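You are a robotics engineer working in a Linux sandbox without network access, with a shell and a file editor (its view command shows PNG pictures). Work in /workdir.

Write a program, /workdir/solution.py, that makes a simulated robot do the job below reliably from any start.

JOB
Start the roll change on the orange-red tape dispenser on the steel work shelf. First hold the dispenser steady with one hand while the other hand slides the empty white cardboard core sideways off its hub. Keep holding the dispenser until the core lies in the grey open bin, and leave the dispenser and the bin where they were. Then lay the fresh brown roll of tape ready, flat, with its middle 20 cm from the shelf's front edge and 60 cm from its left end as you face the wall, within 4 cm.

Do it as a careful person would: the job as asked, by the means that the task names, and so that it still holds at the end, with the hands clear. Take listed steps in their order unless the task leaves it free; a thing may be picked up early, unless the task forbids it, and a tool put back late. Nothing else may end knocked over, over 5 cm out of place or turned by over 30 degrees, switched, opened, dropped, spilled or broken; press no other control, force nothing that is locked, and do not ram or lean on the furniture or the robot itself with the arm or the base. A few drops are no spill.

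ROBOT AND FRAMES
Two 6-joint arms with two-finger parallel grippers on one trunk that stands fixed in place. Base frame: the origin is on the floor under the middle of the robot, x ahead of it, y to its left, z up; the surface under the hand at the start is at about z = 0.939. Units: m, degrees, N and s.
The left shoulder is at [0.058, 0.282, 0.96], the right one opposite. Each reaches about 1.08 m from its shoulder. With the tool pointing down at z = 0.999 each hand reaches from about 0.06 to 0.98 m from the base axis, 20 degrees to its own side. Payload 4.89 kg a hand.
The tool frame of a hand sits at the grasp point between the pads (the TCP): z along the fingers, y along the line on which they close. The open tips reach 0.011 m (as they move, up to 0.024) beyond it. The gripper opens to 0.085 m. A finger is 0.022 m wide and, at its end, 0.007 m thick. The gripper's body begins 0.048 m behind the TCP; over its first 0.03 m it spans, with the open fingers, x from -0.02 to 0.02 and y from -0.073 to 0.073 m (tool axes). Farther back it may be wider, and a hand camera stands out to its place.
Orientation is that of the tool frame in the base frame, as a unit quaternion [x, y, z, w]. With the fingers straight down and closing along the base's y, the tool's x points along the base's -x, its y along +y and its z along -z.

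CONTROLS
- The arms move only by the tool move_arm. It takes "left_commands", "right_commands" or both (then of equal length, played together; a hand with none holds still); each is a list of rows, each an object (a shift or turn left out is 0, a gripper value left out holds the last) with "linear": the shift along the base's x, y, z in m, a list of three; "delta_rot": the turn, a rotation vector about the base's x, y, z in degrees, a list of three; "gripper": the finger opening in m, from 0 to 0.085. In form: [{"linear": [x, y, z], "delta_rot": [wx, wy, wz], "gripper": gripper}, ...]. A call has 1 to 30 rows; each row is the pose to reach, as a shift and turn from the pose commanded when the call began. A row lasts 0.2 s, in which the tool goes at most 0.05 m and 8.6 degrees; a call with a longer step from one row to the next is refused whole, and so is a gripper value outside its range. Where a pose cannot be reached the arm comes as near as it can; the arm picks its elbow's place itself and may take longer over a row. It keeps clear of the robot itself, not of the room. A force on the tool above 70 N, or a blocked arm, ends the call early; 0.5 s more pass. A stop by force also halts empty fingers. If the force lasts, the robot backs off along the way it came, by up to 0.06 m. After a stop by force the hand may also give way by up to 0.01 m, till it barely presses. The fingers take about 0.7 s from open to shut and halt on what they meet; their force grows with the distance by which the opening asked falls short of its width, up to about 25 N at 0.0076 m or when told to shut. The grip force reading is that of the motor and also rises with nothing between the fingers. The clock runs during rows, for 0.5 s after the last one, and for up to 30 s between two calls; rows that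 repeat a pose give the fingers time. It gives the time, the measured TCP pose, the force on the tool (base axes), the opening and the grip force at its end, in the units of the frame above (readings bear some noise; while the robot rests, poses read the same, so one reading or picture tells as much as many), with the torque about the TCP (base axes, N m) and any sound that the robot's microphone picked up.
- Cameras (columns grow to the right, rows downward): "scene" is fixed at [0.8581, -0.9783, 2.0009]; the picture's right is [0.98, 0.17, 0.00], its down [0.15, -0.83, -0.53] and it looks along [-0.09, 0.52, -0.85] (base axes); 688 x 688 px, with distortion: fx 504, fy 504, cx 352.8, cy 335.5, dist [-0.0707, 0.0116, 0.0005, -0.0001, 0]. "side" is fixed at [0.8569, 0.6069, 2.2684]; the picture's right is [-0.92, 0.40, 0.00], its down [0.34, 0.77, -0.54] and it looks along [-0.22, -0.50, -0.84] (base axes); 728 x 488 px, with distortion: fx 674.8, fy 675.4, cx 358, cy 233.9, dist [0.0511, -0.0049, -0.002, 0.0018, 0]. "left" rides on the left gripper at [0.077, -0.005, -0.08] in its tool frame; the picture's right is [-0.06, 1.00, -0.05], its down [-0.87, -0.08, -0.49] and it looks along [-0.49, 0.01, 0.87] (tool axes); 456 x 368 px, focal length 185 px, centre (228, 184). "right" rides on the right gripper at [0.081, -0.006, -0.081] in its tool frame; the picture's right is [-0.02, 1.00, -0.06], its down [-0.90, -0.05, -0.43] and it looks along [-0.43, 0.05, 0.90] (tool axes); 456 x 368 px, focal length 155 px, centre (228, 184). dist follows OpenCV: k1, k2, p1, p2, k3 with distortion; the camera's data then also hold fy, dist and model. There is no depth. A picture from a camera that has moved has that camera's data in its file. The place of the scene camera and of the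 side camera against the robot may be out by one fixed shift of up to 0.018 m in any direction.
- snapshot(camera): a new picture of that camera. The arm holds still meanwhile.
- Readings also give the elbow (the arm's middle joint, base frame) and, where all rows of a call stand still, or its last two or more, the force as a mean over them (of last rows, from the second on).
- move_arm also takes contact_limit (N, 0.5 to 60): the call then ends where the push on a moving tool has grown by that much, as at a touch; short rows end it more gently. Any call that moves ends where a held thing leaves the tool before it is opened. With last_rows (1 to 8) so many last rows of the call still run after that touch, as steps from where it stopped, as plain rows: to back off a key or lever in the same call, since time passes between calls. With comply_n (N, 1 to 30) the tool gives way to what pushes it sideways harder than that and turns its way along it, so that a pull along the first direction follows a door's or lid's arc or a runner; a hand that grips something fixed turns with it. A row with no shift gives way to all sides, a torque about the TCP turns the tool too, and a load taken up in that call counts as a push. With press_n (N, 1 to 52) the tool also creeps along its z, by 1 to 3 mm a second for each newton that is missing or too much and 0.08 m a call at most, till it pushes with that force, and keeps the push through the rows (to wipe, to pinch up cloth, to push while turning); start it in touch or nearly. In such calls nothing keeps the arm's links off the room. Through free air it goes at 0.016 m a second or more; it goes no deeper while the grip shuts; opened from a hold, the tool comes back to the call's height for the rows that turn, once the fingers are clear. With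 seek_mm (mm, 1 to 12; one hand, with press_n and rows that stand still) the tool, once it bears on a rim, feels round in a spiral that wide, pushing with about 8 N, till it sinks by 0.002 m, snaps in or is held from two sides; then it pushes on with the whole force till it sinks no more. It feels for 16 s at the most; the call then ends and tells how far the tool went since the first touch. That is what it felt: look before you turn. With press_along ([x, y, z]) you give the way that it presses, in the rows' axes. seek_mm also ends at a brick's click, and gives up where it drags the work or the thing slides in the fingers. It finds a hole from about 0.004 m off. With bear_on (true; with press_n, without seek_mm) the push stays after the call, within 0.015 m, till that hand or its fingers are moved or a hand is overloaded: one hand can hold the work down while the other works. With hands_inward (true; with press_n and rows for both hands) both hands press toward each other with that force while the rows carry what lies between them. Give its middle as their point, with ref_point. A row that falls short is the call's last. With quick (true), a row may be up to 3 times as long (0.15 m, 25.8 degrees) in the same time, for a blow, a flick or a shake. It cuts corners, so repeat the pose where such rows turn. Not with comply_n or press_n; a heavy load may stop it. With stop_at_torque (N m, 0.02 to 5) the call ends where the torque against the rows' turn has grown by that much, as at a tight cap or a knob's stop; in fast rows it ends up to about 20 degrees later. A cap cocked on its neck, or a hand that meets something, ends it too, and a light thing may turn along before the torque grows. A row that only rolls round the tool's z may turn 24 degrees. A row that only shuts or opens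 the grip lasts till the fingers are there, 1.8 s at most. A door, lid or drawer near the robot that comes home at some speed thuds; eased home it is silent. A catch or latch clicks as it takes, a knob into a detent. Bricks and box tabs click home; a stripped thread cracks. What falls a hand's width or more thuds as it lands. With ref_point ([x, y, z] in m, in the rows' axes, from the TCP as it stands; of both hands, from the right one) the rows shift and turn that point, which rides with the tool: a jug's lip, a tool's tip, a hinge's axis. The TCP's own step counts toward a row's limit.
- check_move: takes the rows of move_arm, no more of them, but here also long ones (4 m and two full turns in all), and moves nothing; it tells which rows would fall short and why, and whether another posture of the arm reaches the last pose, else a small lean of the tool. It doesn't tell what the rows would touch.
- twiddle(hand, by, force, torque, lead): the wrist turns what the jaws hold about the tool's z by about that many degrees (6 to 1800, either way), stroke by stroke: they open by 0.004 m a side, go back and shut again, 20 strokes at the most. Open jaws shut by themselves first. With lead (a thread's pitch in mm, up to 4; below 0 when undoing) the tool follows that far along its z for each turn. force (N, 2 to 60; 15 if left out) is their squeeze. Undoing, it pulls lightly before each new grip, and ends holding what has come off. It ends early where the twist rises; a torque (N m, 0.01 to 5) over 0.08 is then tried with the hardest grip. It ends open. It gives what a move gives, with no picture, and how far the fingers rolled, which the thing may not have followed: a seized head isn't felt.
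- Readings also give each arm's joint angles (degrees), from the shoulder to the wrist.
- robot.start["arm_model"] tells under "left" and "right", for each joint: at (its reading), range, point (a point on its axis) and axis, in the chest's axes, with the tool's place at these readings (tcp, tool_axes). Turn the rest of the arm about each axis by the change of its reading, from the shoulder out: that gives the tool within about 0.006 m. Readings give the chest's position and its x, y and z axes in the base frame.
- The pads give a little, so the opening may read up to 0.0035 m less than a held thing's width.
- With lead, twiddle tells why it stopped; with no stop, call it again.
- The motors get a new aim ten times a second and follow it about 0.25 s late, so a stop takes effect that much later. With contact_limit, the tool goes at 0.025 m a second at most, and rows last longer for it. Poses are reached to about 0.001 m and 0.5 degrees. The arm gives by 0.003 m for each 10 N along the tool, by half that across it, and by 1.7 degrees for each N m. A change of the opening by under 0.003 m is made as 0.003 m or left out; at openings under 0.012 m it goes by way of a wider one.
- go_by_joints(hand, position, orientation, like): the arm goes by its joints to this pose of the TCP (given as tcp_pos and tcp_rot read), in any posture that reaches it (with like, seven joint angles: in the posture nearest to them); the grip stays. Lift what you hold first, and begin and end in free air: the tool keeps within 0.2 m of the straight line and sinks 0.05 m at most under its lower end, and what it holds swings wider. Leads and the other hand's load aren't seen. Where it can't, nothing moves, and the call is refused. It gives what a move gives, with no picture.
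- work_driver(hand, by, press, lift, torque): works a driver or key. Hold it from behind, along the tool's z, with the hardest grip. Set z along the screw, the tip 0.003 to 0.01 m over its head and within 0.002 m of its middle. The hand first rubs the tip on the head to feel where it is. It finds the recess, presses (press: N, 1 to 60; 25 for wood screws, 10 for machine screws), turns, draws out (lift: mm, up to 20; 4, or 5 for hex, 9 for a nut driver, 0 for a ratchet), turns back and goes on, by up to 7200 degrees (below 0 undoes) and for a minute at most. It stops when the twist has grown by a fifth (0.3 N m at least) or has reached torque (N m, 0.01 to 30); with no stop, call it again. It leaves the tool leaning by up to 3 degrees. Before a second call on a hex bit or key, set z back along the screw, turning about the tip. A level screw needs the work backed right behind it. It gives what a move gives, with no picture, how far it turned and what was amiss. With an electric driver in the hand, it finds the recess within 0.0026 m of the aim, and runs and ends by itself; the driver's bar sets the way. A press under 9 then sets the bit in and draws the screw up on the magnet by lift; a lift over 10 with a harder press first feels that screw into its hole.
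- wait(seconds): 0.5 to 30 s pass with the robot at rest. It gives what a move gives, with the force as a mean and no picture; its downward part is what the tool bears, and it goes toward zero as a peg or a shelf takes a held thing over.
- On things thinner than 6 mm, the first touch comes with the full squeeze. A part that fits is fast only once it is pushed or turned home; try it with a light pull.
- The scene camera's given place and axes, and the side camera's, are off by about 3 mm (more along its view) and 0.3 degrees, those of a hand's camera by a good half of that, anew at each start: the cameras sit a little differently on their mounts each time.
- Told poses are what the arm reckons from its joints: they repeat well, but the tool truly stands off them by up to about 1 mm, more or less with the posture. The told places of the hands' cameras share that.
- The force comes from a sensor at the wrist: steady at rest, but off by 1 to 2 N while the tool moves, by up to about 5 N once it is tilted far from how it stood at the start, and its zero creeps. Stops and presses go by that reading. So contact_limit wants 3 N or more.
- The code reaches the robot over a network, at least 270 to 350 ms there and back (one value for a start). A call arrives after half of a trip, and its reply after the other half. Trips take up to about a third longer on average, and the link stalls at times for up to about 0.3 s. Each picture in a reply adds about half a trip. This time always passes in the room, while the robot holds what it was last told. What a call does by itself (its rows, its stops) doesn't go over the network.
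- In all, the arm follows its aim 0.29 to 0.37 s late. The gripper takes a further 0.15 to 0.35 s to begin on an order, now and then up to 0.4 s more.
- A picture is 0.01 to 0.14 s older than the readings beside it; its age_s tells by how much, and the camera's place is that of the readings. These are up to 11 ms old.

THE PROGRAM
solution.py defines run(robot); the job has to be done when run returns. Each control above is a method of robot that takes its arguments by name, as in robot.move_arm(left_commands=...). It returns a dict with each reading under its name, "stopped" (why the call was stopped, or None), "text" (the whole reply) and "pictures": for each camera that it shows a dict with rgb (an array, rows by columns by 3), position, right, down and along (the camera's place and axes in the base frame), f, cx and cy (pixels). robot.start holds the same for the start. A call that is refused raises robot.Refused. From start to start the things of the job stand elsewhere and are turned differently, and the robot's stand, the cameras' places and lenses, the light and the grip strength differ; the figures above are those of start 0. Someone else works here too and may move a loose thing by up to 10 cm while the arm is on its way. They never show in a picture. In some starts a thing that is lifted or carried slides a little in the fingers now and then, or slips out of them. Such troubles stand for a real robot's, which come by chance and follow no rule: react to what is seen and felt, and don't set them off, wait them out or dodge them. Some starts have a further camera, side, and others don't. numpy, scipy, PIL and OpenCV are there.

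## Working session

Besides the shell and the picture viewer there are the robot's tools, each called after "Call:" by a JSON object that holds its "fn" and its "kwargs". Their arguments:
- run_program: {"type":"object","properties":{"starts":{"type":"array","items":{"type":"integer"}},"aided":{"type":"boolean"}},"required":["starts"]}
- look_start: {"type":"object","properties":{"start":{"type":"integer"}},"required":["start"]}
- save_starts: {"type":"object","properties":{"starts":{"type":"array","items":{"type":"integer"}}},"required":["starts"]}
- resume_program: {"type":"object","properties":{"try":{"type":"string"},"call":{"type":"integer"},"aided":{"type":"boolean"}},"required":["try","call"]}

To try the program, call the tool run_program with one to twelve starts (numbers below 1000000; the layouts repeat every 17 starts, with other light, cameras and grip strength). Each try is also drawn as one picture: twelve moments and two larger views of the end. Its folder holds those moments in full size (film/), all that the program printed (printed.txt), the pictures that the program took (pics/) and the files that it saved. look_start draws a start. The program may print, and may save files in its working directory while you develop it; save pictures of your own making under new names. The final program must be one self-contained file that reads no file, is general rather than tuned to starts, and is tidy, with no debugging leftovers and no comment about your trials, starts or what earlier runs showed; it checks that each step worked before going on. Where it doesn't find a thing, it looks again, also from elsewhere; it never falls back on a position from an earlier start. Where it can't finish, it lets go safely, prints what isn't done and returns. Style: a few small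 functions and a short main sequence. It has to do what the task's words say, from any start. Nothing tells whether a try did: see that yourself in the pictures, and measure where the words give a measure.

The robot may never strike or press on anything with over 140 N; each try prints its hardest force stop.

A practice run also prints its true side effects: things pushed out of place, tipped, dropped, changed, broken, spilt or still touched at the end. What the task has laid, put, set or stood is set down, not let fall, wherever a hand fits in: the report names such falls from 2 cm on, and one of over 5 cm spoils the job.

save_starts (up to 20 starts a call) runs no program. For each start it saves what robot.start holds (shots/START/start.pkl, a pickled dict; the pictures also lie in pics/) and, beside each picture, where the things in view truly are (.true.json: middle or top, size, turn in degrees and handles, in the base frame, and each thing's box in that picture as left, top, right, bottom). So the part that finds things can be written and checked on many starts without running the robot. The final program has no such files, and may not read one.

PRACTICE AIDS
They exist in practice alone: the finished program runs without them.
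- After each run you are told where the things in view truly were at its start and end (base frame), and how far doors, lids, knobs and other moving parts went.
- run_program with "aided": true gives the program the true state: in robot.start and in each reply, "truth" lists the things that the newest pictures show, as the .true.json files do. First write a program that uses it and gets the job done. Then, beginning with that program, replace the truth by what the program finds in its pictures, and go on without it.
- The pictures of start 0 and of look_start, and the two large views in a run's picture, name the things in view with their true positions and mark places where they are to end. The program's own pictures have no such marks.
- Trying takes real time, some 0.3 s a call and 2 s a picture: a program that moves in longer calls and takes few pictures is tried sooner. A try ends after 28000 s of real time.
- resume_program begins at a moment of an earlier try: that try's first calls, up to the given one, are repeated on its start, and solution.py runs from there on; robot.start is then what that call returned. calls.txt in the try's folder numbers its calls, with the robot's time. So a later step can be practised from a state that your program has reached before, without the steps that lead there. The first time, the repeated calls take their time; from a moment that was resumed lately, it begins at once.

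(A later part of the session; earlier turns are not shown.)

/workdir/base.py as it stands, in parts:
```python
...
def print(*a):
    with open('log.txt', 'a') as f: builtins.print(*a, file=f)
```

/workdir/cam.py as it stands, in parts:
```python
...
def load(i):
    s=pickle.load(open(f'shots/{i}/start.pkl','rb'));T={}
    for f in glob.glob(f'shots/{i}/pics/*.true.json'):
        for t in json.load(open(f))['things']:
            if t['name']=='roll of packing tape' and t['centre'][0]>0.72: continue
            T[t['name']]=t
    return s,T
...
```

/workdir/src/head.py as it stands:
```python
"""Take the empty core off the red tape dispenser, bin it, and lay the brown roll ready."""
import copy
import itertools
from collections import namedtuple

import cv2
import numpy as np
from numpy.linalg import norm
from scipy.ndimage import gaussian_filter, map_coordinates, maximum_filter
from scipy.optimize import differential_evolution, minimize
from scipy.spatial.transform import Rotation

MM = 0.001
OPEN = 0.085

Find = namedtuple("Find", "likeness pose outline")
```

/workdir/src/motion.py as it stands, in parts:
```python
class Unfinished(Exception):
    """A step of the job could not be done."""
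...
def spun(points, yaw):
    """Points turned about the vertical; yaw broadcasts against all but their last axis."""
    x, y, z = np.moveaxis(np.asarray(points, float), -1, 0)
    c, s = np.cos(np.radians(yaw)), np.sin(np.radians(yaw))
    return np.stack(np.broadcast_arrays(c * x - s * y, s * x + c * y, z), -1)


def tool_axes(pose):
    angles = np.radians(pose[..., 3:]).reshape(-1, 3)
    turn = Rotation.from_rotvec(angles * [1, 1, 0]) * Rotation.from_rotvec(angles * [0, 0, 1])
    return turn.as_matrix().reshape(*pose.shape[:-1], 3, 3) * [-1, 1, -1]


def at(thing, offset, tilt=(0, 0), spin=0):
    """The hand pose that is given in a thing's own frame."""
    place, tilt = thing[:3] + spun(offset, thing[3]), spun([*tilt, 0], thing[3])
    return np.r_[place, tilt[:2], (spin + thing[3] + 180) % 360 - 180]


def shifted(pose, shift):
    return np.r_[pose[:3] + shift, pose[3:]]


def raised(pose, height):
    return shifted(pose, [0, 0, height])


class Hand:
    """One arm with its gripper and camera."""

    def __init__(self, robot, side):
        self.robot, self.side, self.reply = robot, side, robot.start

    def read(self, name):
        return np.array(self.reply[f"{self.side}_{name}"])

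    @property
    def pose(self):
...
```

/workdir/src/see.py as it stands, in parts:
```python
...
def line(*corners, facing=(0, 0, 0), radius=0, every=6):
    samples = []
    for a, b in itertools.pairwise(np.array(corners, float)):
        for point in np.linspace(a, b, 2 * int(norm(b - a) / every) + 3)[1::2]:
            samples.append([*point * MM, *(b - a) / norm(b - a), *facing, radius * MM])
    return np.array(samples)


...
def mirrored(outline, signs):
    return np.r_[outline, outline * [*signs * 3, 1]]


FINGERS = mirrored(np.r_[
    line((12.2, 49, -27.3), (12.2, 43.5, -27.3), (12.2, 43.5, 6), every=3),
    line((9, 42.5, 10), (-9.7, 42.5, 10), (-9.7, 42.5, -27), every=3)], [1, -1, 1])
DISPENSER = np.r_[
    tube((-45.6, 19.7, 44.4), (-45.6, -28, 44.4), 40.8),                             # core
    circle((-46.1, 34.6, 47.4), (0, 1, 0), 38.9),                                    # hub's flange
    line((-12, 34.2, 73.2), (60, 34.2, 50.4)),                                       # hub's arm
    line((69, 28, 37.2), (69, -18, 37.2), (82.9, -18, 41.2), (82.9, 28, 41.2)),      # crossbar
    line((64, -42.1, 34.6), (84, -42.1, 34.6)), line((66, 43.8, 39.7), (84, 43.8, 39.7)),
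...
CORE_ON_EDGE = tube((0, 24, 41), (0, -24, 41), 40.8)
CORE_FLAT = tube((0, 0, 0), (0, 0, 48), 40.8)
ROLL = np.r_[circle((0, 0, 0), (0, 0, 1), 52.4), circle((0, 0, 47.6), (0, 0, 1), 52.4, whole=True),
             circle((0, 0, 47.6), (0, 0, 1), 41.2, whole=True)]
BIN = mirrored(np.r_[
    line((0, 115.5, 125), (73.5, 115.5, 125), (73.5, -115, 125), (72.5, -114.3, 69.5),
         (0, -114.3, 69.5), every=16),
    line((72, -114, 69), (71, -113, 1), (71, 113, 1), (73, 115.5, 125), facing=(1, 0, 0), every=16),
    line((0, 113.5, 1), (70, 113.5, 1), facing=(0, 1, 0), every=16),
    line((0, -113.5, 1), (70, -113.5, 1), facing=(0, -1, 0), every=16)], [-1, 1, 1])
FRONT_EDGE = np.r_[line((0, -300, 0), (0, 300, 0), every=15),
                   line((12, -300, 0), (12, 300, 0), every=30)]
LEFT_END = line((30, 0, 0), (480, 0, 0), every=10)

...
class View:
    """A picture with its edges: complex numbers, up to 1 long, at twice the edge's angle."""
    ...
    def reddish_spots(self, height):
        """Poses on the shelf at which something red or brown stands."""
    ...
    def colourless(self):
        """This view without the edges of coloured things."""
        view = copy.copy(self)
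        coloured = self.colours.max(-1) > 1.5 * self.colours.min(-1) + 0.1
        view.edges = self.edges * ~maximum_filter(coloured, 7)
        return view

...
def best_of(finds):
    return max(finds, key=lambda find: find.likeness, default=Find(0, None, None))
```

View /workdir/v/a.png

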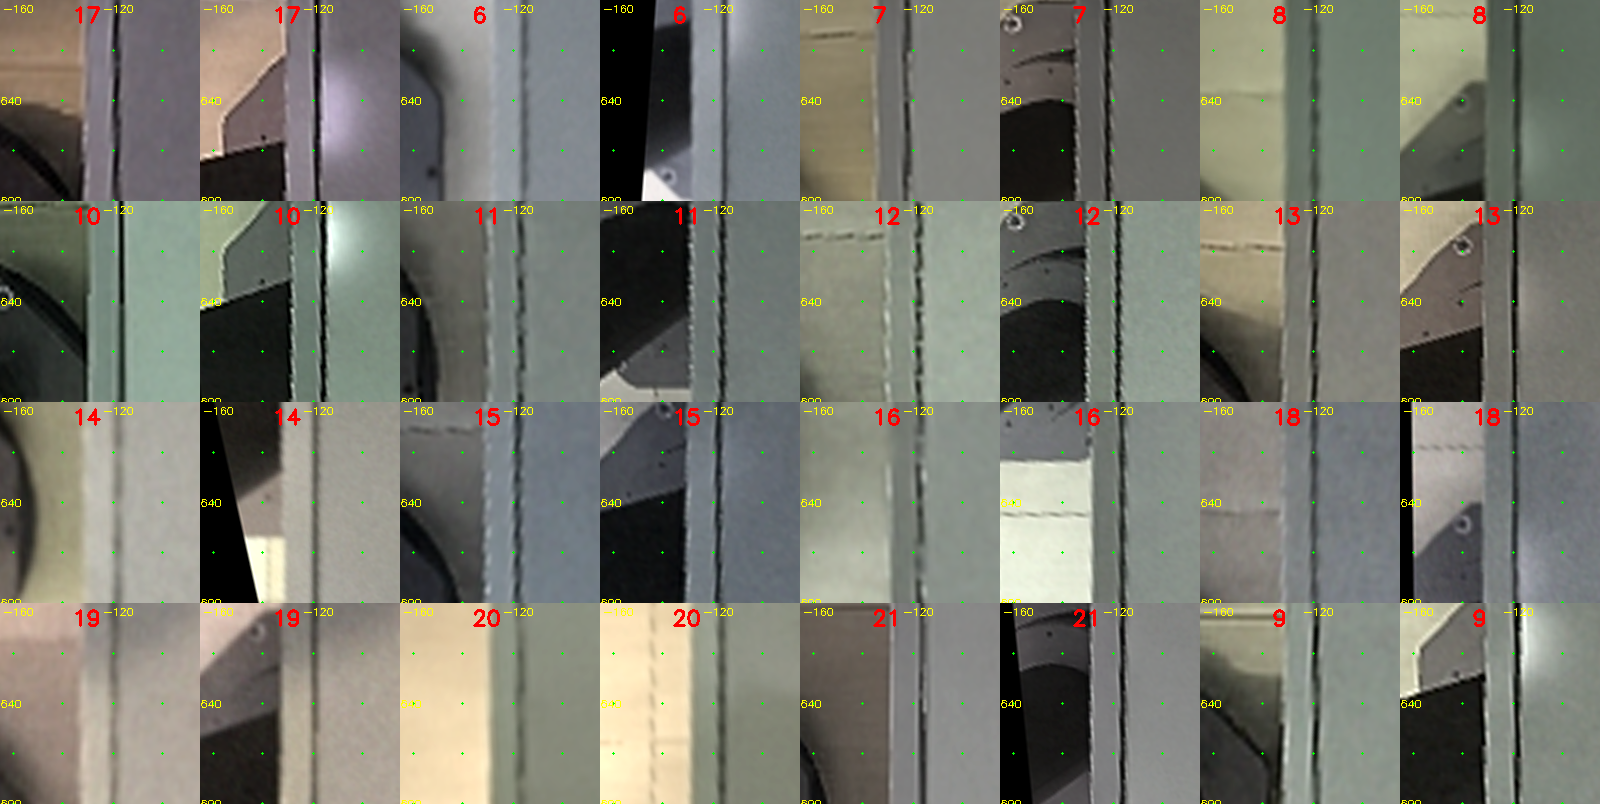

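```bash
cd /workdir && python - <<'EOF'
s=open('src/see.py').read()
a=s.index('FRONT_EDGE =');b=s.index('LEFT_END =')
s=s[:a]+'''FRONT_EDGE = mirrored(line((6, -300, 0), (6, 300, 0), every=20), [-1, 1, 1])         # a lip with two edges
'''+s[b:]
open('src/see.py','w').write(s)
s=open('src/motion.py').read()
open('src/motion_old.py','w').write(s)
open('src/motion.py','w').write(s[:s.index('\n\nclass Hand')])
s=open('src/head.py').read()
s=s.replace("OPEN = 0.085\n","""OPEN = 0.085
CORE_GRIP = 0.078       # an opening that holds the card core without crushing it
GOAL = 0.20, -0.60, 0   # the roll's place, from the shelf's front left corner
TRIES = 5
""")
open('src/head.py','w').write(s)
EOF
cat > src/hand.py <<'EOF'


# ---------------------------------------------------------------- the hands

class Hand:
    """One arm with its gripper and camera."""

    def __init__(self, robot, side):
        self.robot, self.side, self.reply = robot, side, robot.start
        self.camera_errors = []
        self.safe_height = self.pose[2]

    def read(self, name):
        return np.array(self.reply[f"{self.side}_{name}"])

    @property
    def pose(self):
        turn = Rotation.from_quat(self.read("tcp_rot")) * Rotation.from_quat([0, 1, 0, 0])
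        spin = 2 * np.arctan2(*turn.as_quat(canonical=True)[2:])
        tilt = (turn * Rotation.from_rotvec([0, 0, -spin])).as_rotvec()
        return np.r_[self.read("tcp_pos"), np.degrees([*tilt[:2], spin])]

    def play(self, rows, **options):
        self.reply = self.robot.move_arm(**{f"{self.side}_commands": rows}, **options)
        return not self.reply["stopped"]

    def go(self, *poses, step=0.04, **options):
        """Go through the poses in straight lines; False if stopped or fallen short."""
        path = [self.pose]
        for pose in poses:
            way = pose - path[-1]
            count = int(max(norm(way[:3]) / step, norm(way[3:]) / 6)) + 1
            path += list(np.linspace(path[-1], pose, count + 1)[1:])
        for first in range(1, len(path), 30):
            part, start = np.array(path[first:first + 30]), self.pose
            turns = Rotation.from_matrix(tool_axes(part) @ tool_axes(start).T).as_rotvec(degrees=True)
            rows = [{"linear": shift.tolist(), "delta_rot": turn.tolist()}
                    for shift, turn in zip(part[:, :3] - start[:3], turns)]
            if not self.play(rows, **options) or norm(self.pose[:3] - part[-1, :3]) > 0.008:
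                return False
        return True

    def travel(self, pose):
        """Go to the pose over the tops of the things on the shelf."""
        return self.go(*(raised(end, max(self.safe_height - end[2], 0)) for end in (self.pose, pose)), pose)

    def grip(self, opening):
        self.play([{"gripper": opening}] * 8)

    def holds(self):
        self.reply = self.robot.wait(seconds=0.5)
        return self.read("grip_width") > 0.008 and self.read("grip_force") > 1.5

    def look(self):
        """Take a picture. The open fingers in it show how far the camera sits off its told place."""
        self.reply = self.robot.snapshot(camera=self.side)
        view, axes = View(self.reply["pictures"][self.side]), tool_axes(self.pose)
        if self.read("grip_width") > OPEN - MM:
            own = copy.copy(view)
            own.eye, own.axes = (view.eye - self.pose[:3]) @ axes, view.axes @ axes
            fingers = fit(FINGERS, [own], np.zeros(4), (0.002, 0.002, 0.002, 0), 0.005)
            if fingers.likeness > 0.45:
                self.camera_errors.append(fingers.pose[:3])
        if self.camera_errors:
            view.eye -= axes @ np.median(self.camera_errors, 0)
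        return view

    def survey(self, lookouts, name):
        """Give pairs of views from one lookout after another, for as long as more are wanted."""
        views = []
        for lookout in lookouts:
            self.travel(np.array(lookout, float))
            views.append(self.look())
            if len(views) > 1:
                yield views[-2:]
        raise Unfinished(f"{name} was not found")

    def confirm(self, thing):
        """The thing as a new picture shows it, or None if it isn't in its place any more."""
        seen = fit(thing.outline, [self.look()], thing.pose, (0.06, 0.06, 0, 20), 0.008)
        return seen if seen.likeness > 0.18 and norm(seen.pose[:2] - thing.pose[:2]) < 0.008 else None

    def grasp(self, thing, way, opening):
        """Take a thing along way(its pose), looking before and after; None if that fails."""
        self.travel(way(thing.pose)[0])
        thing = self.confirm(thing)
        if thing:
            poses = way(thing.pose)
            if self.go(*poses[1:], contact_limit=5) and self.confirm(thing):
                self.grip(opening)
                if self.holds():
                    return thing
            self.let_go(*poses[-2::-1])
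        return None

    def let_go(self, *way_out):
        self.grip(OPEN)
        self.go(*way_out, step=0.02)

    def set_down(self):
        """Lower what is held till it touches, and let it go."""
        if self.holds():
            self.go(raised(self.pose, -0.35), contact_limit=4)
        self.let_go(raised(self.pose, 0.08))
EOF
cat > src/plan.py <<'EOF'


# ---------------------------------------------------------------- fitting the hand into the bin

BIN_HALF, BIN_HEIGHT, BIN_FLOOR = np.array([0.072, 0.111]), 0.125, 0.004

# Balls (x, y, z, radius; tool frame) round the fingers, the body, the camera and the plug box.
HAND_BALLS = MM * np.array(
    [(0, side * y, z, r) for side in (-1, 1)
     for y, z, r in [(47, 0, 12), (58, -35, 15), (62, -50, 15), (58, -70, 17), (50, -88, 17)]]
    + [(0, 0, z, 41) for z in range(-105, -230, -30)] + [(0, 0, -242, 58)]
    + [(85, 0, -95, 25), (57, 0, -117, 14)]
    + [(-45, y, z, 16) for y in (-9, 9) for z in (-92, -115)])


def overreach(poses):
    """How far poses lie beyond what the right arm's elbow and wrist allow; 0 if within."""
    axes = tool_axes(poses)
    wrist = poses[..., :3] - 0.242 * axes[..., 2] - [0.06, -0.42, 0.96]
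    x, y = wrist[..., 0], wrist[..., 1]
    across = spun([0, 1, 0], np.degrees(np.arctan2(y, x) - np.arcsin(0.133 / np.hypot(x, y))))
    ahead = np.cross(axes[..., 2], across)
    stretch = norm(wrist - 0.1 * ahead / norm(ahead, axis=-1, keepdims=True) - 0.133 * across, axis=-1)
    roll = np.arctan2((across * axes[..., 0]).sum(-1), (across * axes[..., 1]).sum(-1))
    return np.maximum(stretch - 0.811, 0) + MM * np.maximum(np.degrees(abs(roll)) - 165, 0)


def depth_in_bin(points, bin_pose):
    """How far points lie inside the bin's walls, seen from above; below 0 outside them."""
    beyond = abs(spun(points[..., :3] - bin_pose[:3], -bin_pose[3])[..., :2]) - BIN_HALF
    return -np.minimum(beyond.max(-1), 0) - norm(np.maximum(beyond, 0), axis=-1)


def way_into_bin(bin_pose, rims):
    """The hand poses over and in the bin that leave most room; rims: the held core, tool frame."""
    def ends(q):
        down = np.c_[bin_pose[:3] + spun(q[:3].T, bin_pose[3]), q[3:6].T]
        down[:, 2] += BIN_FLOOR - (tool_axes(down)[:, 2] @ rims.T).min(1)
        return down + np.c_[q[6:8].T, np.full(len(down), 0.15), q[8:].T, np.zeros(len(down))], down

    def tightness(q):
        path = np.linspace(*ends(q), 6)
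        points = path[..., None, :3] + np.r_[HAND_BALLS[:, :3], rims] @ tool_axes(path).swapaxes(-1, -2)
        inside = depth_in_bin(points, bin_pose)
        above = np.maximum(points[..., 2] - bin_pose[2] - BIN_HEIGHT, 0)
        balls = len(HAND_BALLS)
        hand = np.minimum(np.hypot(inside, above), wall - points[..., 0])[..., :balls] - HAND_BALLS[:, 3]
        core = np.where(above > 0, np.hypot(np.maximum(inside, 0), above), inside)[..., balls:]
        return (3 * overreach(path) - np.minimum(hand.min(-1), core.min(-1)).clip(max=0.02)).max(0)

    wall = bin_pose[0] + abs(spun([1, 0, 0], -bin_pose[3])[:2]) @ BIN_HALF + 0.015
    place, tilt = [(-0.045, 0.045), (-0.085, 0.085), (0, 0)], [(-15, 45), (-55, 25)]
    slant = [(-0.1, 0.1), (-0.1, 0.1), (-20, 20), (-20, 20)]
    best = min((differential_evolution(tightness, [*place, *tilt, spin, *slant], popsize=8, maxiter=120,
                                       seed=0, polish=False, vectorized=True, updating="deferred")
                for spin in [(-150, -50), (-50, 50), (50, 160)]), key=lambda result: result.fun)
    if best.fun > 0:
        raise Unfinished("the hand can't reach into the bin")
    over, down = ends(best.x[:, None])
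    return over[0], down[0]
EOF
cat > src/job.py <<'EOF'


# ---------------------------------------------------------------- finding the things
# The shelf's pose is that of its front left corner.

LEFT_LOOKOUTS = [(0.60, 0.30, 1.17, 15, 15, 0), (0.52, 0.22, 1.26, 0, 0, 0), (0.62, 0.14, 1.24, 0, 0, 0),
                 (0.52, 0.30, 1.22, 20, 0, 0), (0.66, 0.26, 1.30, 10, 0, 0)]


def lookouts_over(shelf, *places, lean=0):
    return [at(shelf, (*place, 0.29), (0, lean)) for place in places]


def find_dispenser(hand):
    for views in hand.survey(LEFT_LOOKOUTS, "the red dispenser with its core"):
        found = best_of(fit(DISPENSER, views, spot, (0.05, 0.04, 0.08, 60), 0.012)
                        for spot in views[-1].reddish_spots(ROUGH_HEIGHT))
        if found.likeness > 0.33:
            return found


def find_shelf(hand, height):
    for views in hand.survey(LEFT_LOOKOUTS, "the shelf's front left corner"):
        front = fit(FRONT_EDGE, views, np.r_[0.4, 0.15, height, 0], (0.2, 0, 0, 15), 0.006)
        along = spun([0, 1, 0], front.pose[3])
        end = fit(LEFT_END, views, shifted(front.pose, 0.48 * along), (0, 0.3, 0, 0), 0.005)
        if front.likeness > 0.3 and end.likeness > 0.22:
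            return shifted(front.pose, (end.pose - front.pose)[:3] @ along * along)


def find_bin(hand, shelf):
    lookouts = lookouts_over(shelf, (0.35, -0.74), (0.32, -0.98), (0.42, -0.85), (0.22, -0.8), (0.38, -1.1), lean=-15)
    for views in hand.survey(lookouts, "the grey bin"):
        found = fit(BIN, views, moved(shelf, (0.4, -0.8, 0)), (0.26, 0.36, 0, 180), 0.016)
        if found.likeness > 0.3:
            return found


def find_roll(hand, shelf):
    lookouts = lookouts_over(shelf, (0.2, -0.9), (0.17, -0.72), (0.3, -0.65), (0.3, -1.0), (0.1, -1.0))
    for views in hand.survey(lookouts, "the brown roll, lying flat,"):
        found = best_of(fit(ROLL, views, spot, (0.04, 0.04, 0, 0), 0.005)
                        for spot in views[-1].reddish_spots(shelf[2]))
        if found.likeness > 0.4:
            return found


def fit_core(views, guess, span):
    """The best match for a loose core, on its edge or flat."""
    views = [view.colourless() for view in views]
    return best_of([fit(CORE_ON_EDGE, views, guess, (span, span, 0, 90), 0.008),
                    fit(CORE_FLAT, views, guess, (span, span, 0, 0), 0.006)])


def find_core(hand, shelf, dispenser):
    """A core that got away: still on the hub, in the bin or loose on the shelf."""
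    on_hub = moved(dispenser.pose, HUB)
    hand.travel(way_to_hub(on_hub)[0])
    found = fit(CORE_ON_EDGE, [hand.look()], moved(on_hub, (0, -0.02, 0)), (0.03, 0.03, 0, 10), 0.006)
    if found.likeness > 0.45:
        return found
    lookouts = lookouts_over(shelf, (0.12, -0.62), (0.25, -0.7), (0.4, -0.72), (0.48, -0.8), (0.45, -0.98), (0.2, -0.95))
    for views in hand.survey(lookouts, "the core"):
        found = fit_core(views, np.r_[hand.pose[:2], shelf[2:]], 0.3)
        if found.likeness > 0.3:
            return found


# ---------------------------------------------------------------- the steps

HUB = -0.0456, -0.0042, 0.0035   # the foot of the core on its hub, in the dispenser's frame


def way_to_base(dispenser):
    """Astride the dispenser's base, leaning away from the core."""
    hold = at(dispenser, (0.034, 0, 0.0265), (0, 23.5))
    return [raised(hold, 0.09), raised(hold, 0.06), hold]


def way_to_hub(core):
    """Astride the core from its open side, under the other hand's camera."""
    return [at(core, (0, y, z), (35, 0), -90) for y, z in [(-0.076, 0.087), (-0.011, 0.075), (-0.011, 0.04)]]


def way_to_loose_core(core):
    upright = np.r_[core[:3], (core[3] + 60) % 180 - 60]
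    return [at(upright, (0, 0, z), spin=-90) for z in (0.14, 0.09, 0.04)]


def way_to_roll(roll):
    """Astride the roll's wall on the near side."""
    return [at(roll * [1, 1, 1, 0], (-0.0455, 0, z), spin=-90) for z in (0.13, 0.08, 0.036)]


def hold_dispenser(hand, dispenser):
    for _ in range(TRIES):
        held = hand.grasp(dispenser, way_to_base, 0)
        if held:
            return held
        dispenser = find_dispenser(hand)
    raise Unfinished("the dispenser could not be gripped")


def take_core(hand, core, dispenser):
    """Slide the core off the hub, or pick it up; gives its rims in the tool frame, or None."""
    on_hub = norm(core.pose[:2] - moved(dispenser.pose, HUB)[:2]) < 0.07
    core = hand.grasp(core, way_to_hub if on_hub else way_to_loose_core, CORE_GRIP)
    if not core:
        return None
    grasp = hand.pose
    if on_hub:
        lifted = shifted(grasp, spun([0.001, 0, 0.011], dispenser.pose[3]))   # over the base's side wall
        free = shifted(lifted, spun([0, -0.07, 0], dispenser.pose[3]))
        for pose in lifted, free:
            if not any(hand.holds() and hand.go(pose, step=0.005, contact_limit=12) for _ in range(2)):
                hand.let_go(raised(free, 0.03))
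                return None
    return (core.pose[:3] + spun(core.outline[:72:3, :3], core.pose[3]) - grasp[:3]) @ tool_axes(grasp)


def lay_in_bin(hand, rims, bin_, shelf):
    """Set the held core down on the bin's floor; True if it is then seen to lie there."""
    for _ in range(TRIES):
        over, down = way_into_bin(bin_.pose, rims)
        hand.travel(over)
        if not hand.holds():
            return False
        if not hand.confirm(bin_):
            before, bin_ = bin_, find_bin(hand, shelf)
            if norm(bin_.pose[:2] - before.pose[:2]) > 0.006 or not hand.travel(over):
                continue
        hand.go(down + 0.06 * (down - over), contact_limit=3)
        if hand.pose[2] < down[2] + 0.02 or not hand.holds():
            hand.let_go(over)
            core = fit_core([hand.look()], raised(bin_.pose, BIN_FLOOR), 0.09)
            return core.likeness > 0.33 and depth_in_bin(core.pose, bin_.pose) > 0.015
        hand.go(over, step=0.02)
        bin_ = find_bin(hand, shelf)
    raise Unfinished("the core could not be lowered into the bin")


def bin_core(hand, dispenser, bin_, shelf):
    core = Find(1, moved(dispenser.pose, HUB), CORE_ON_EDGE)
    for _ in range(TRIES):
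        rims = take_core(hand, core, dispenser)
        if rims is not None and lay_in_bin(hand, rims, bin_, shelf):
            return
        hand.grip(OPEN)
        core, bin_ = find_core(hand, shelf, dispenser), find_bin(hand, shelf)
        if depth_in_bin(core.pose, bin_.pose) > 0.015:
            return
    raise Unfinished("the core could not be taken to the bin")


def place_for_roll(shelf, bin_):
    """The asked place, or one within 2.5 cm of it that keeps the roll off the bin."""
    goal = moved(shelf, GOAL)
    places = [moved(goal, spun([size, 0, 0], angle)) for size in (0, 0.012, 0.025) for angle in range(0, 360, 30)]
    return min(places, key=lambda place: max(depth_in_bin(place, bin_.pose), -ROLL_ROOM))


def lay_roll(hand, shelf):
    for _ in range(TRIES):
        bin_, roll = find_bin(hand, shelf), find_roll(hand, shelf)
        if norm(roll.pose[:2] - moved(shelf, GOAL)[:2]) < 0.03:
            return
        place = place_for_roll(shelf, bin_)
        if hand.grasp(roll, way_to_roll, 0):
            blocked = depth_in_bin(np.linspace(roll.pose, place), bin_.pose).max() > 0.008 - ROLL_ROOM
            lift = 0.02 + blocked * (BIN_HEIGHT + 0.01)
            hand.go(raised(hand.pose, lift), raised(way_to_roll(place)[-1], lift), step=0.02)
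            hand.set_down()
    raise Unfinished("the roll is not at its place")


def run(robot):
    left, right = Hand(robot, "left"), Hand(robot, "right")
    undone = ["the core is not in the bin", "the fresh roll is not laid ready"]
    try:
        dispenser = find_dispenser(left)
        shelf = find_shelf(left, dispenser.pose[2])
        left.safe_height = right.safe_height = shelf[2] + 0.21
        bin_ = find_bin(right, shelf)
        dispenser = hold_dispenser(left, dispenser)
        bin_core(right, dispenser, bin_, shelf)
        undone.pop(0)
        left.let_go(raised(left.pose, 0.09))
        left.travel(at(shelf, (0.12, -0.33, 0.3)))
        lay_roll(right, shelf)
        print("Done: the core lies in the bin and the fresh roll is ready.")
    except (Unfinished, robot.Refused) as trouble:
        print(f"Not done: {' and '.join(undone)}, because {trouble}.")
        for hand in right, left:
            hand.set_down()
EOF
sed -i 's/^TRIES = 5/ROLL_ROOM = 0.068       # the roll'"'"'s radius and a margin\nROUGH_HEIGHT = 0.94     # the shelf is looked for within 8 cm of this\nTRIES = 5/' src/head.py
cat > src/dev.py <<'EOF'


import pickle, builtins
def log(*a):
    with open('log.txt', 'a') as f: builtins.print(*[np.round(x, 4).tolist() if isinstance(x, np.ndarray) else x for x in a], file=f)
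class Spy:
    def __init__(s, robot):
        s.r = robot; s.start = robot.start; s.Refused = robot.Refused; s.n = 0; s.calls = 0; s.last = robot.start; s.tag = []
    def snapshot(s, camera):
        s.calls += 1; r = s.last = s.r.snapshot(camera=camera); log(s.calls, 'snap', s.n, camera)
        q = dict(r['pictures'][camera]); q['rgb'] = cv2.imencode('.png', q['rgb'])[1]
        pickle.dump(dict(p=q, T=r.get('truth'), r={k: v for k, v in r.items() if k.startswith(('left_', 'right_'))}), open(f's{s.n:02d}_{camera}_{s.tag[-1] if s.tag else ""}.pkl', 'wb')); s.n += 1
        return r
    def move_arm(s, **k):
        s.calls += 1; h = 'left' if 'left_commands' in k else 'right'; rows = k[h + '_commands']
        want = np.array(s.last[h + '_tcp_pos']) + rows[-1].get('linear', 0)
        r = s.last = s.r.move_arm(**k)
        log(s.calls, h[0], r['time_s'], len(rows), r[h + '_tcp_pos'], 'e', np.round((r[h + '_tcp_pos'] - want) * 1000, 1), 'F', r[h + '_ft_force'], 'w', r[h + '_grip_width'], r[h + '_grip_force'], (r['stopped'] or '')[:75], r.get('heard') or '')
        return r
    def wait(s, **k):
        s.calls += 1; r = s.last = s.r.wait(**k); log(s.calls, 'wait', [r[h + '_grip_' + n] for h in ('left', 'right') for n in ('width', 'force')], r.get('heard') or ''); return r
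def _name(o): return next((n for n in 'FINGERS DISPENSER CORE_ON_EDGE CORE_FLAT ROLL BIN FRONT_EDGE LEFT_END'.split() if globals()[n] is o), '?')
_fit, _run = fit, run
def fit(outline, views, guess, span, step):
    r = _fit(outline, views, guess, span, step)
    if outline is not FINGERS: log('   fit', _name(outline), len(views), round(r.likeness, 2), r.pose, 'd', np.round((r.pose - guess) * [1000, 1000, 1000, 1], 1))
    return r
def run(robot):
    spy = Spy(robot)
    def wrap(n):
        f = globals()[n]
        def g(*a, **k):
            log('>>', n); spy.tag.append(n)
            try: r = f(*a, **k)
            finally: spy.tag.pop()
            if n in ('find_shelf', 'way_into_bin', 'lay_in_bin', 'place_for_roll'): log('<<', n, np.array(r, float))
            return r
        globals()[n] = g
    for n in 'find_dispenser find_shelf find_bin find_roll find_core hold_dispenser take_core lay_in_bin lay_roll way_into_bin place_for_roll'.split(): wrap(n)
    try: _run(spy)
    except Exception:
        import traceback; log('CRASH', traceback.format_exc()); print('CRASH, see log.txt')
EOF
cat > build.sh <<'EOF'
cd /workdir; cat src/{head,motion,see,hand,plan,job}.py > solution.py; for f in "$@"; do cat src/$f.py >> solution.py; done; python -c "import solution"
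EOF
bash build.sh dev; python - <<'EOF'
import pickle,glob,numpy as np
A=[]
for f in glob.glob('/workdir/shots/*/start.pkl'):
    s=pickle.load(open(f,'rb'));A.append(np.r_[s['left_tcp_pos'],s['right_tcp_pos'],s['left_tcp_rot'],s['right_tcp_rot'],s['left_grip_width'],s['right_grip_width']])
print(np.min(A,0).round(3),np.max(A,0).round(3))
EOF
```

```text
[ 3.530e-01  8.600e-02  1.156e+00  3.690e-01 -3.800e-01  1.165e+00
 -2.000e-03  1.000e+00 -1.000e-03 -1.000e-03 -1.000e-03  1.000e+00
 -2.000e-03 -1.000e-03  8.500e-02  8.500e-02] [ 5.590e-01  3.700e-01  1.274e+00  5.730e-01 -7.300e-02  1.258e+00
  2.000e-03  1.000e+00  1.000e-03  2.000e-03  1.000e-03  1.000e+00
  2.000e-03  2.000e-03  8.500e-02  8.500e-02]
```

Call:
{"fn": "run_program", "kwargs": {"starts": [102,103,104]}}

```text
start 102: the program ran to its end; ended at 3 s after 2 calls; force stops 0; side effects: none; picture: runs/011_start102/film.png
truly, at the start (base frame, m): tape dispenser middle [0.577, 0.274, 0.963], turned -88.0 degrees; empty tape core middle [0.532, 0.268, 0.983], turned 2.0 degrees; core bin top [0.917, 0.027, 0.943], turned 38.0 degrees; roll of packing tape middle [0.604, -0.109, 0.963], turned -69.0 degrees; front work shelf top [0.569, -0.39, 0.939], turned -84.0 degrees; right hub arm middle [0.552, 0.289, 0.984], turned to -0.0 degrees (shut 0.0, open 42.0); brown tape end middle [0.628, -0.063, 0.963], turned to 0.0 degrees (shut 0.0, open 110.0); tape end middle [0.645, -0.076, 0.963], turned to -0.0 degrees (shut 0.0, open 110.0); tape end middle [0.654, -0.096, 0.963], turned to -0.0 degrees (shut 0.0, open 110.0); right tape roller middle [0.66, 0.277, 0.955], turned to 0.0 degrees (shut 0.0, open 360.0)
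truly, at the end (base frame, m): tape dispenser middle [0.577, 0.274, 0.963], turned -88.0 degrees; empty tape core middle [0.532, 0.268, 0.983], turned 2.0 degrees; core bin top [0.917, 0.027, 0.943], turned 38.0 degrees; roll of packing tape middle [0.604, -0.109, 0.963], turned -69.0 degrees; front work shelf top [0.569, -0.39, 0.939], turned -84.0 degrees; right hub arm middle [0.552, 0.289, 0.984], turned to -0.0 degrees (shut 0.0, open 42.0); right tape roller middle [0.66, 0.277, 0.955], turned to 0.0 degrees (shut 0.0, open 360.0)
truly, parts that move: right hub arm turns from 0 (shut) to 42 (open) degrees: -0 at the start, -0 to -0 on the way, -0 at the end; brown tape end turns from 0 (shut) to 110 (open) degrees: 0 at the start, 0 to 0 on the way, 0 at the end; tape end turns from 0 (shut) to 110 (open) degrees: -0 at the start, -0 to -0 on the way, -0 at the end; tape end turns from 0 (shut) to 110 (open) degrees: -0 at the start, -0 to -0 on the way, -0 at the end; right tape roller turns from 0 (shut) to 360 (open) degrees: 0 at the start, 0 to 0 on the way, 0 at the end
CRASH, see log.txt

start 103: the program ran to its end; ended at 4 s after 2 calls; force stops 0; side effects: none; picture: runs/011_start103/film.png
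truly, at the start (base frame, m): tape dispenser middle [0.581, 0.29, 0.963], turned -65.0 degrees; empty tape core middle [0.542, 0.267, 0.983], turned 25.0 degrees; core bin top [0.95, -0.033, 0.943], turned -103.0 degrees; roll of packing tape middle [0.533, -0.089, 0.963], turned -113.0 degrees; front work shelf top [0.587, -0.359, 0.939], turned -83.0 degrees; right hub arm middle [0.552, 0.294, 0.984], turned to -0.0 degrees (shut 0.0, open 42.0); tape end middle [0.523, -0.14, 0.963], turned to 0.0 degrees (shut 0.0, open 110.0); tape end middle [0.545, -0.14, 0.963], turned to -0.0 degrees (shut 0.0, open 110.0); tape end middle [0.564, -0.131, 0.963], turned to -0.0 degrees (shut 0.0, open 110.0); tape end middle [0.579, -0.115, 0.963], turned to -0.0 degrees (shut 0.0, open 110.0); tape end middle [0.585, -0.094, 0.963], turned to -0.0 degrees (shut 0.0, open 110.0); right tape roller middle [0.656, 0.325, 0.955], turned to 0.0 degrees (shut 0.0, open 360.0)
truly, at the end (base frame, m): tape dispenser middle [0.581, 0.29, 0.963], turned -65.0 degrees; empty tape core middle [0.542, 0.267, 0.983], turned 25.0 degrees; core bin top [0.95, -0.033, 0.943], turned -103.0 degrees; roll of packing tape middle [0.533, -0.089, 0.963], turned -113.0 degrees; front work shelf top [0.587, -0.359, 0.939], turned -83.0 degrees; right hub arm middle [0.552, 0.294, 0.984], turned to -0.0 degrees (shut 0.0, open 42.0); right tape roller middle [0.656, 0.325, 0.955], turned to 0.0 degrees (shut 0.0, open 360.0); tape end middle [0.523, -0.14, 0.963], turned to 0.0 degrees (shut 0.0, open 110.0); tape end middle [0.545, -0.14, 0.963], turned to -0.0 degrees (shut 0.0, open 110.0); tape end middle [0.564, -0.131, 0.963], turned to -0.0 degrees (shut 0.0, open 110.0); tape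 end middle [0.579, -0.115, 0.963], turned to -0.0 degrees (shut 0.0, open 110.0); tape end middle [0.585, -0.094, 0.963], turned to -0.0 degrees (shut 0.0, open 110.0)
truly, parts that move: right hub arm turns from 0 (shut) to 42 (open) degrees: -0 at the start, -0 to -0 on the way, -0 at the end; tape end turns from 0 (shut) to 110 (open) degrees: 0 at the start, 0 to 0 on the way, 0 at the end; tape end turns from 0 (shut) to 110 (open) degrees: -0 at the start, -0 to -0 on the way, -0 at the end; tape end turns from 0 (shut) to 110 (open) degrees: -0 at the start, -0 to -0 on the way, -0 at the end; tape end turns from 0 (shut) to 110 (open) degrees: -0 at the start, -0 to -0 on the way, -0 at the end; tape end turns from 0 (shut) to 110 (open) degrees: -0 at the start, -0 to -0 on the way, -0 at the end; right tape roller turns from 0 (shut) to 360 (open) degrees: 0 at the start, 0 to 0 on the way, 0 at the end
CRASH, see log.txt

start 104: the program ran to its end; ended at 3 s after 2 calls; force stops 0; side effects: none; picture: runs/011_start104/film.png
truly, at the start (base frame, m): tape dispenser middle [0.598, 0.252, 0.973], turned -84.0 degrees; empty tape core middle [0.553, 0.243, 0.993], turned 6.0 degrees; core bin top [0.985, -0.174, 0.953], turned 133.0 degrees; roll of packing tape middle [0.664, -0.087, 0.973], turned -60.0 degrees; front work shelf top [0.52, -0.415, 0.949], turned -91.0 degrees; right hub arm middle [0.571, 0.265, 0.994], turned to -0.0 degrees (shut 0.0, open 42.0); right tape roller middle [0.68, 0.26, 0.965], turned to 0.0 degrees (shut 0.0, open 360.0); tape end middle [0.716, -0.088, 0.973], turned to -0.0 degrees (shut 0.0, open 110.0); tape end middle [0.699, -0.049, 0.973], turned to -0.0 degrees (shut 0.0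, open 110.0); roll of packing tape middle [0.779, -0.473, 0.973], turned 109.0 degrees
truly, at the end (base frame, m): tape dispenser middle [0.598, 0.252, 0.973], turned -84.0 degrees; empty tape core middle [0.553, 0.243, 0.993], turned 6.0 degrees; core bin top [0.985, -0.174, 0.953], turned 133.0 degrees; roll of packing tape middle [0.664, -0.087, 0.973], turned -60.0 degrees; front work shelf top [0.52, -0.415, 0.949], turned -91.0 degrees; right hub arm middle [0.571, 0.265, 0.994], turned to -0.0 degrees (shut 0.0, open 42.0); right tape roller middle [0.68, 0.26, 0.965], turned to 0.0 degrees (shut 0.0, open 360.0); tape end middle [0.716, -0.088, 0.973], turned to -0.0 degrees (shut 0.0, open 110.0); tape end middle [0.699, -0.049, 0.973], turned to -0.0 degrees (shut 0.0, open 110.0); roll of packing tape middle [0.779, -0.473, 0.973], turned 109.0 degrees
truly, parts that move: right hub arm turns from 0 (shut) to 42 (open) degrees: -0 at the start, -0 to -0 on the way, -0 at the end; right tape roller turns from 0 (shut) to 360 (open) degrees: 0 at the start, 0 to 0 on the way, 0 at the end; tape end turns from 0 (shut) to 110 (open) degrees: -0 at the start, -0 to -0 on the way, -0 at the end; tape end turns from 0 (shut) to 110 (open) degrees: -0 at the start, -0 to -0 on the way, -0 at the end
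CRASH, see log.txt
```

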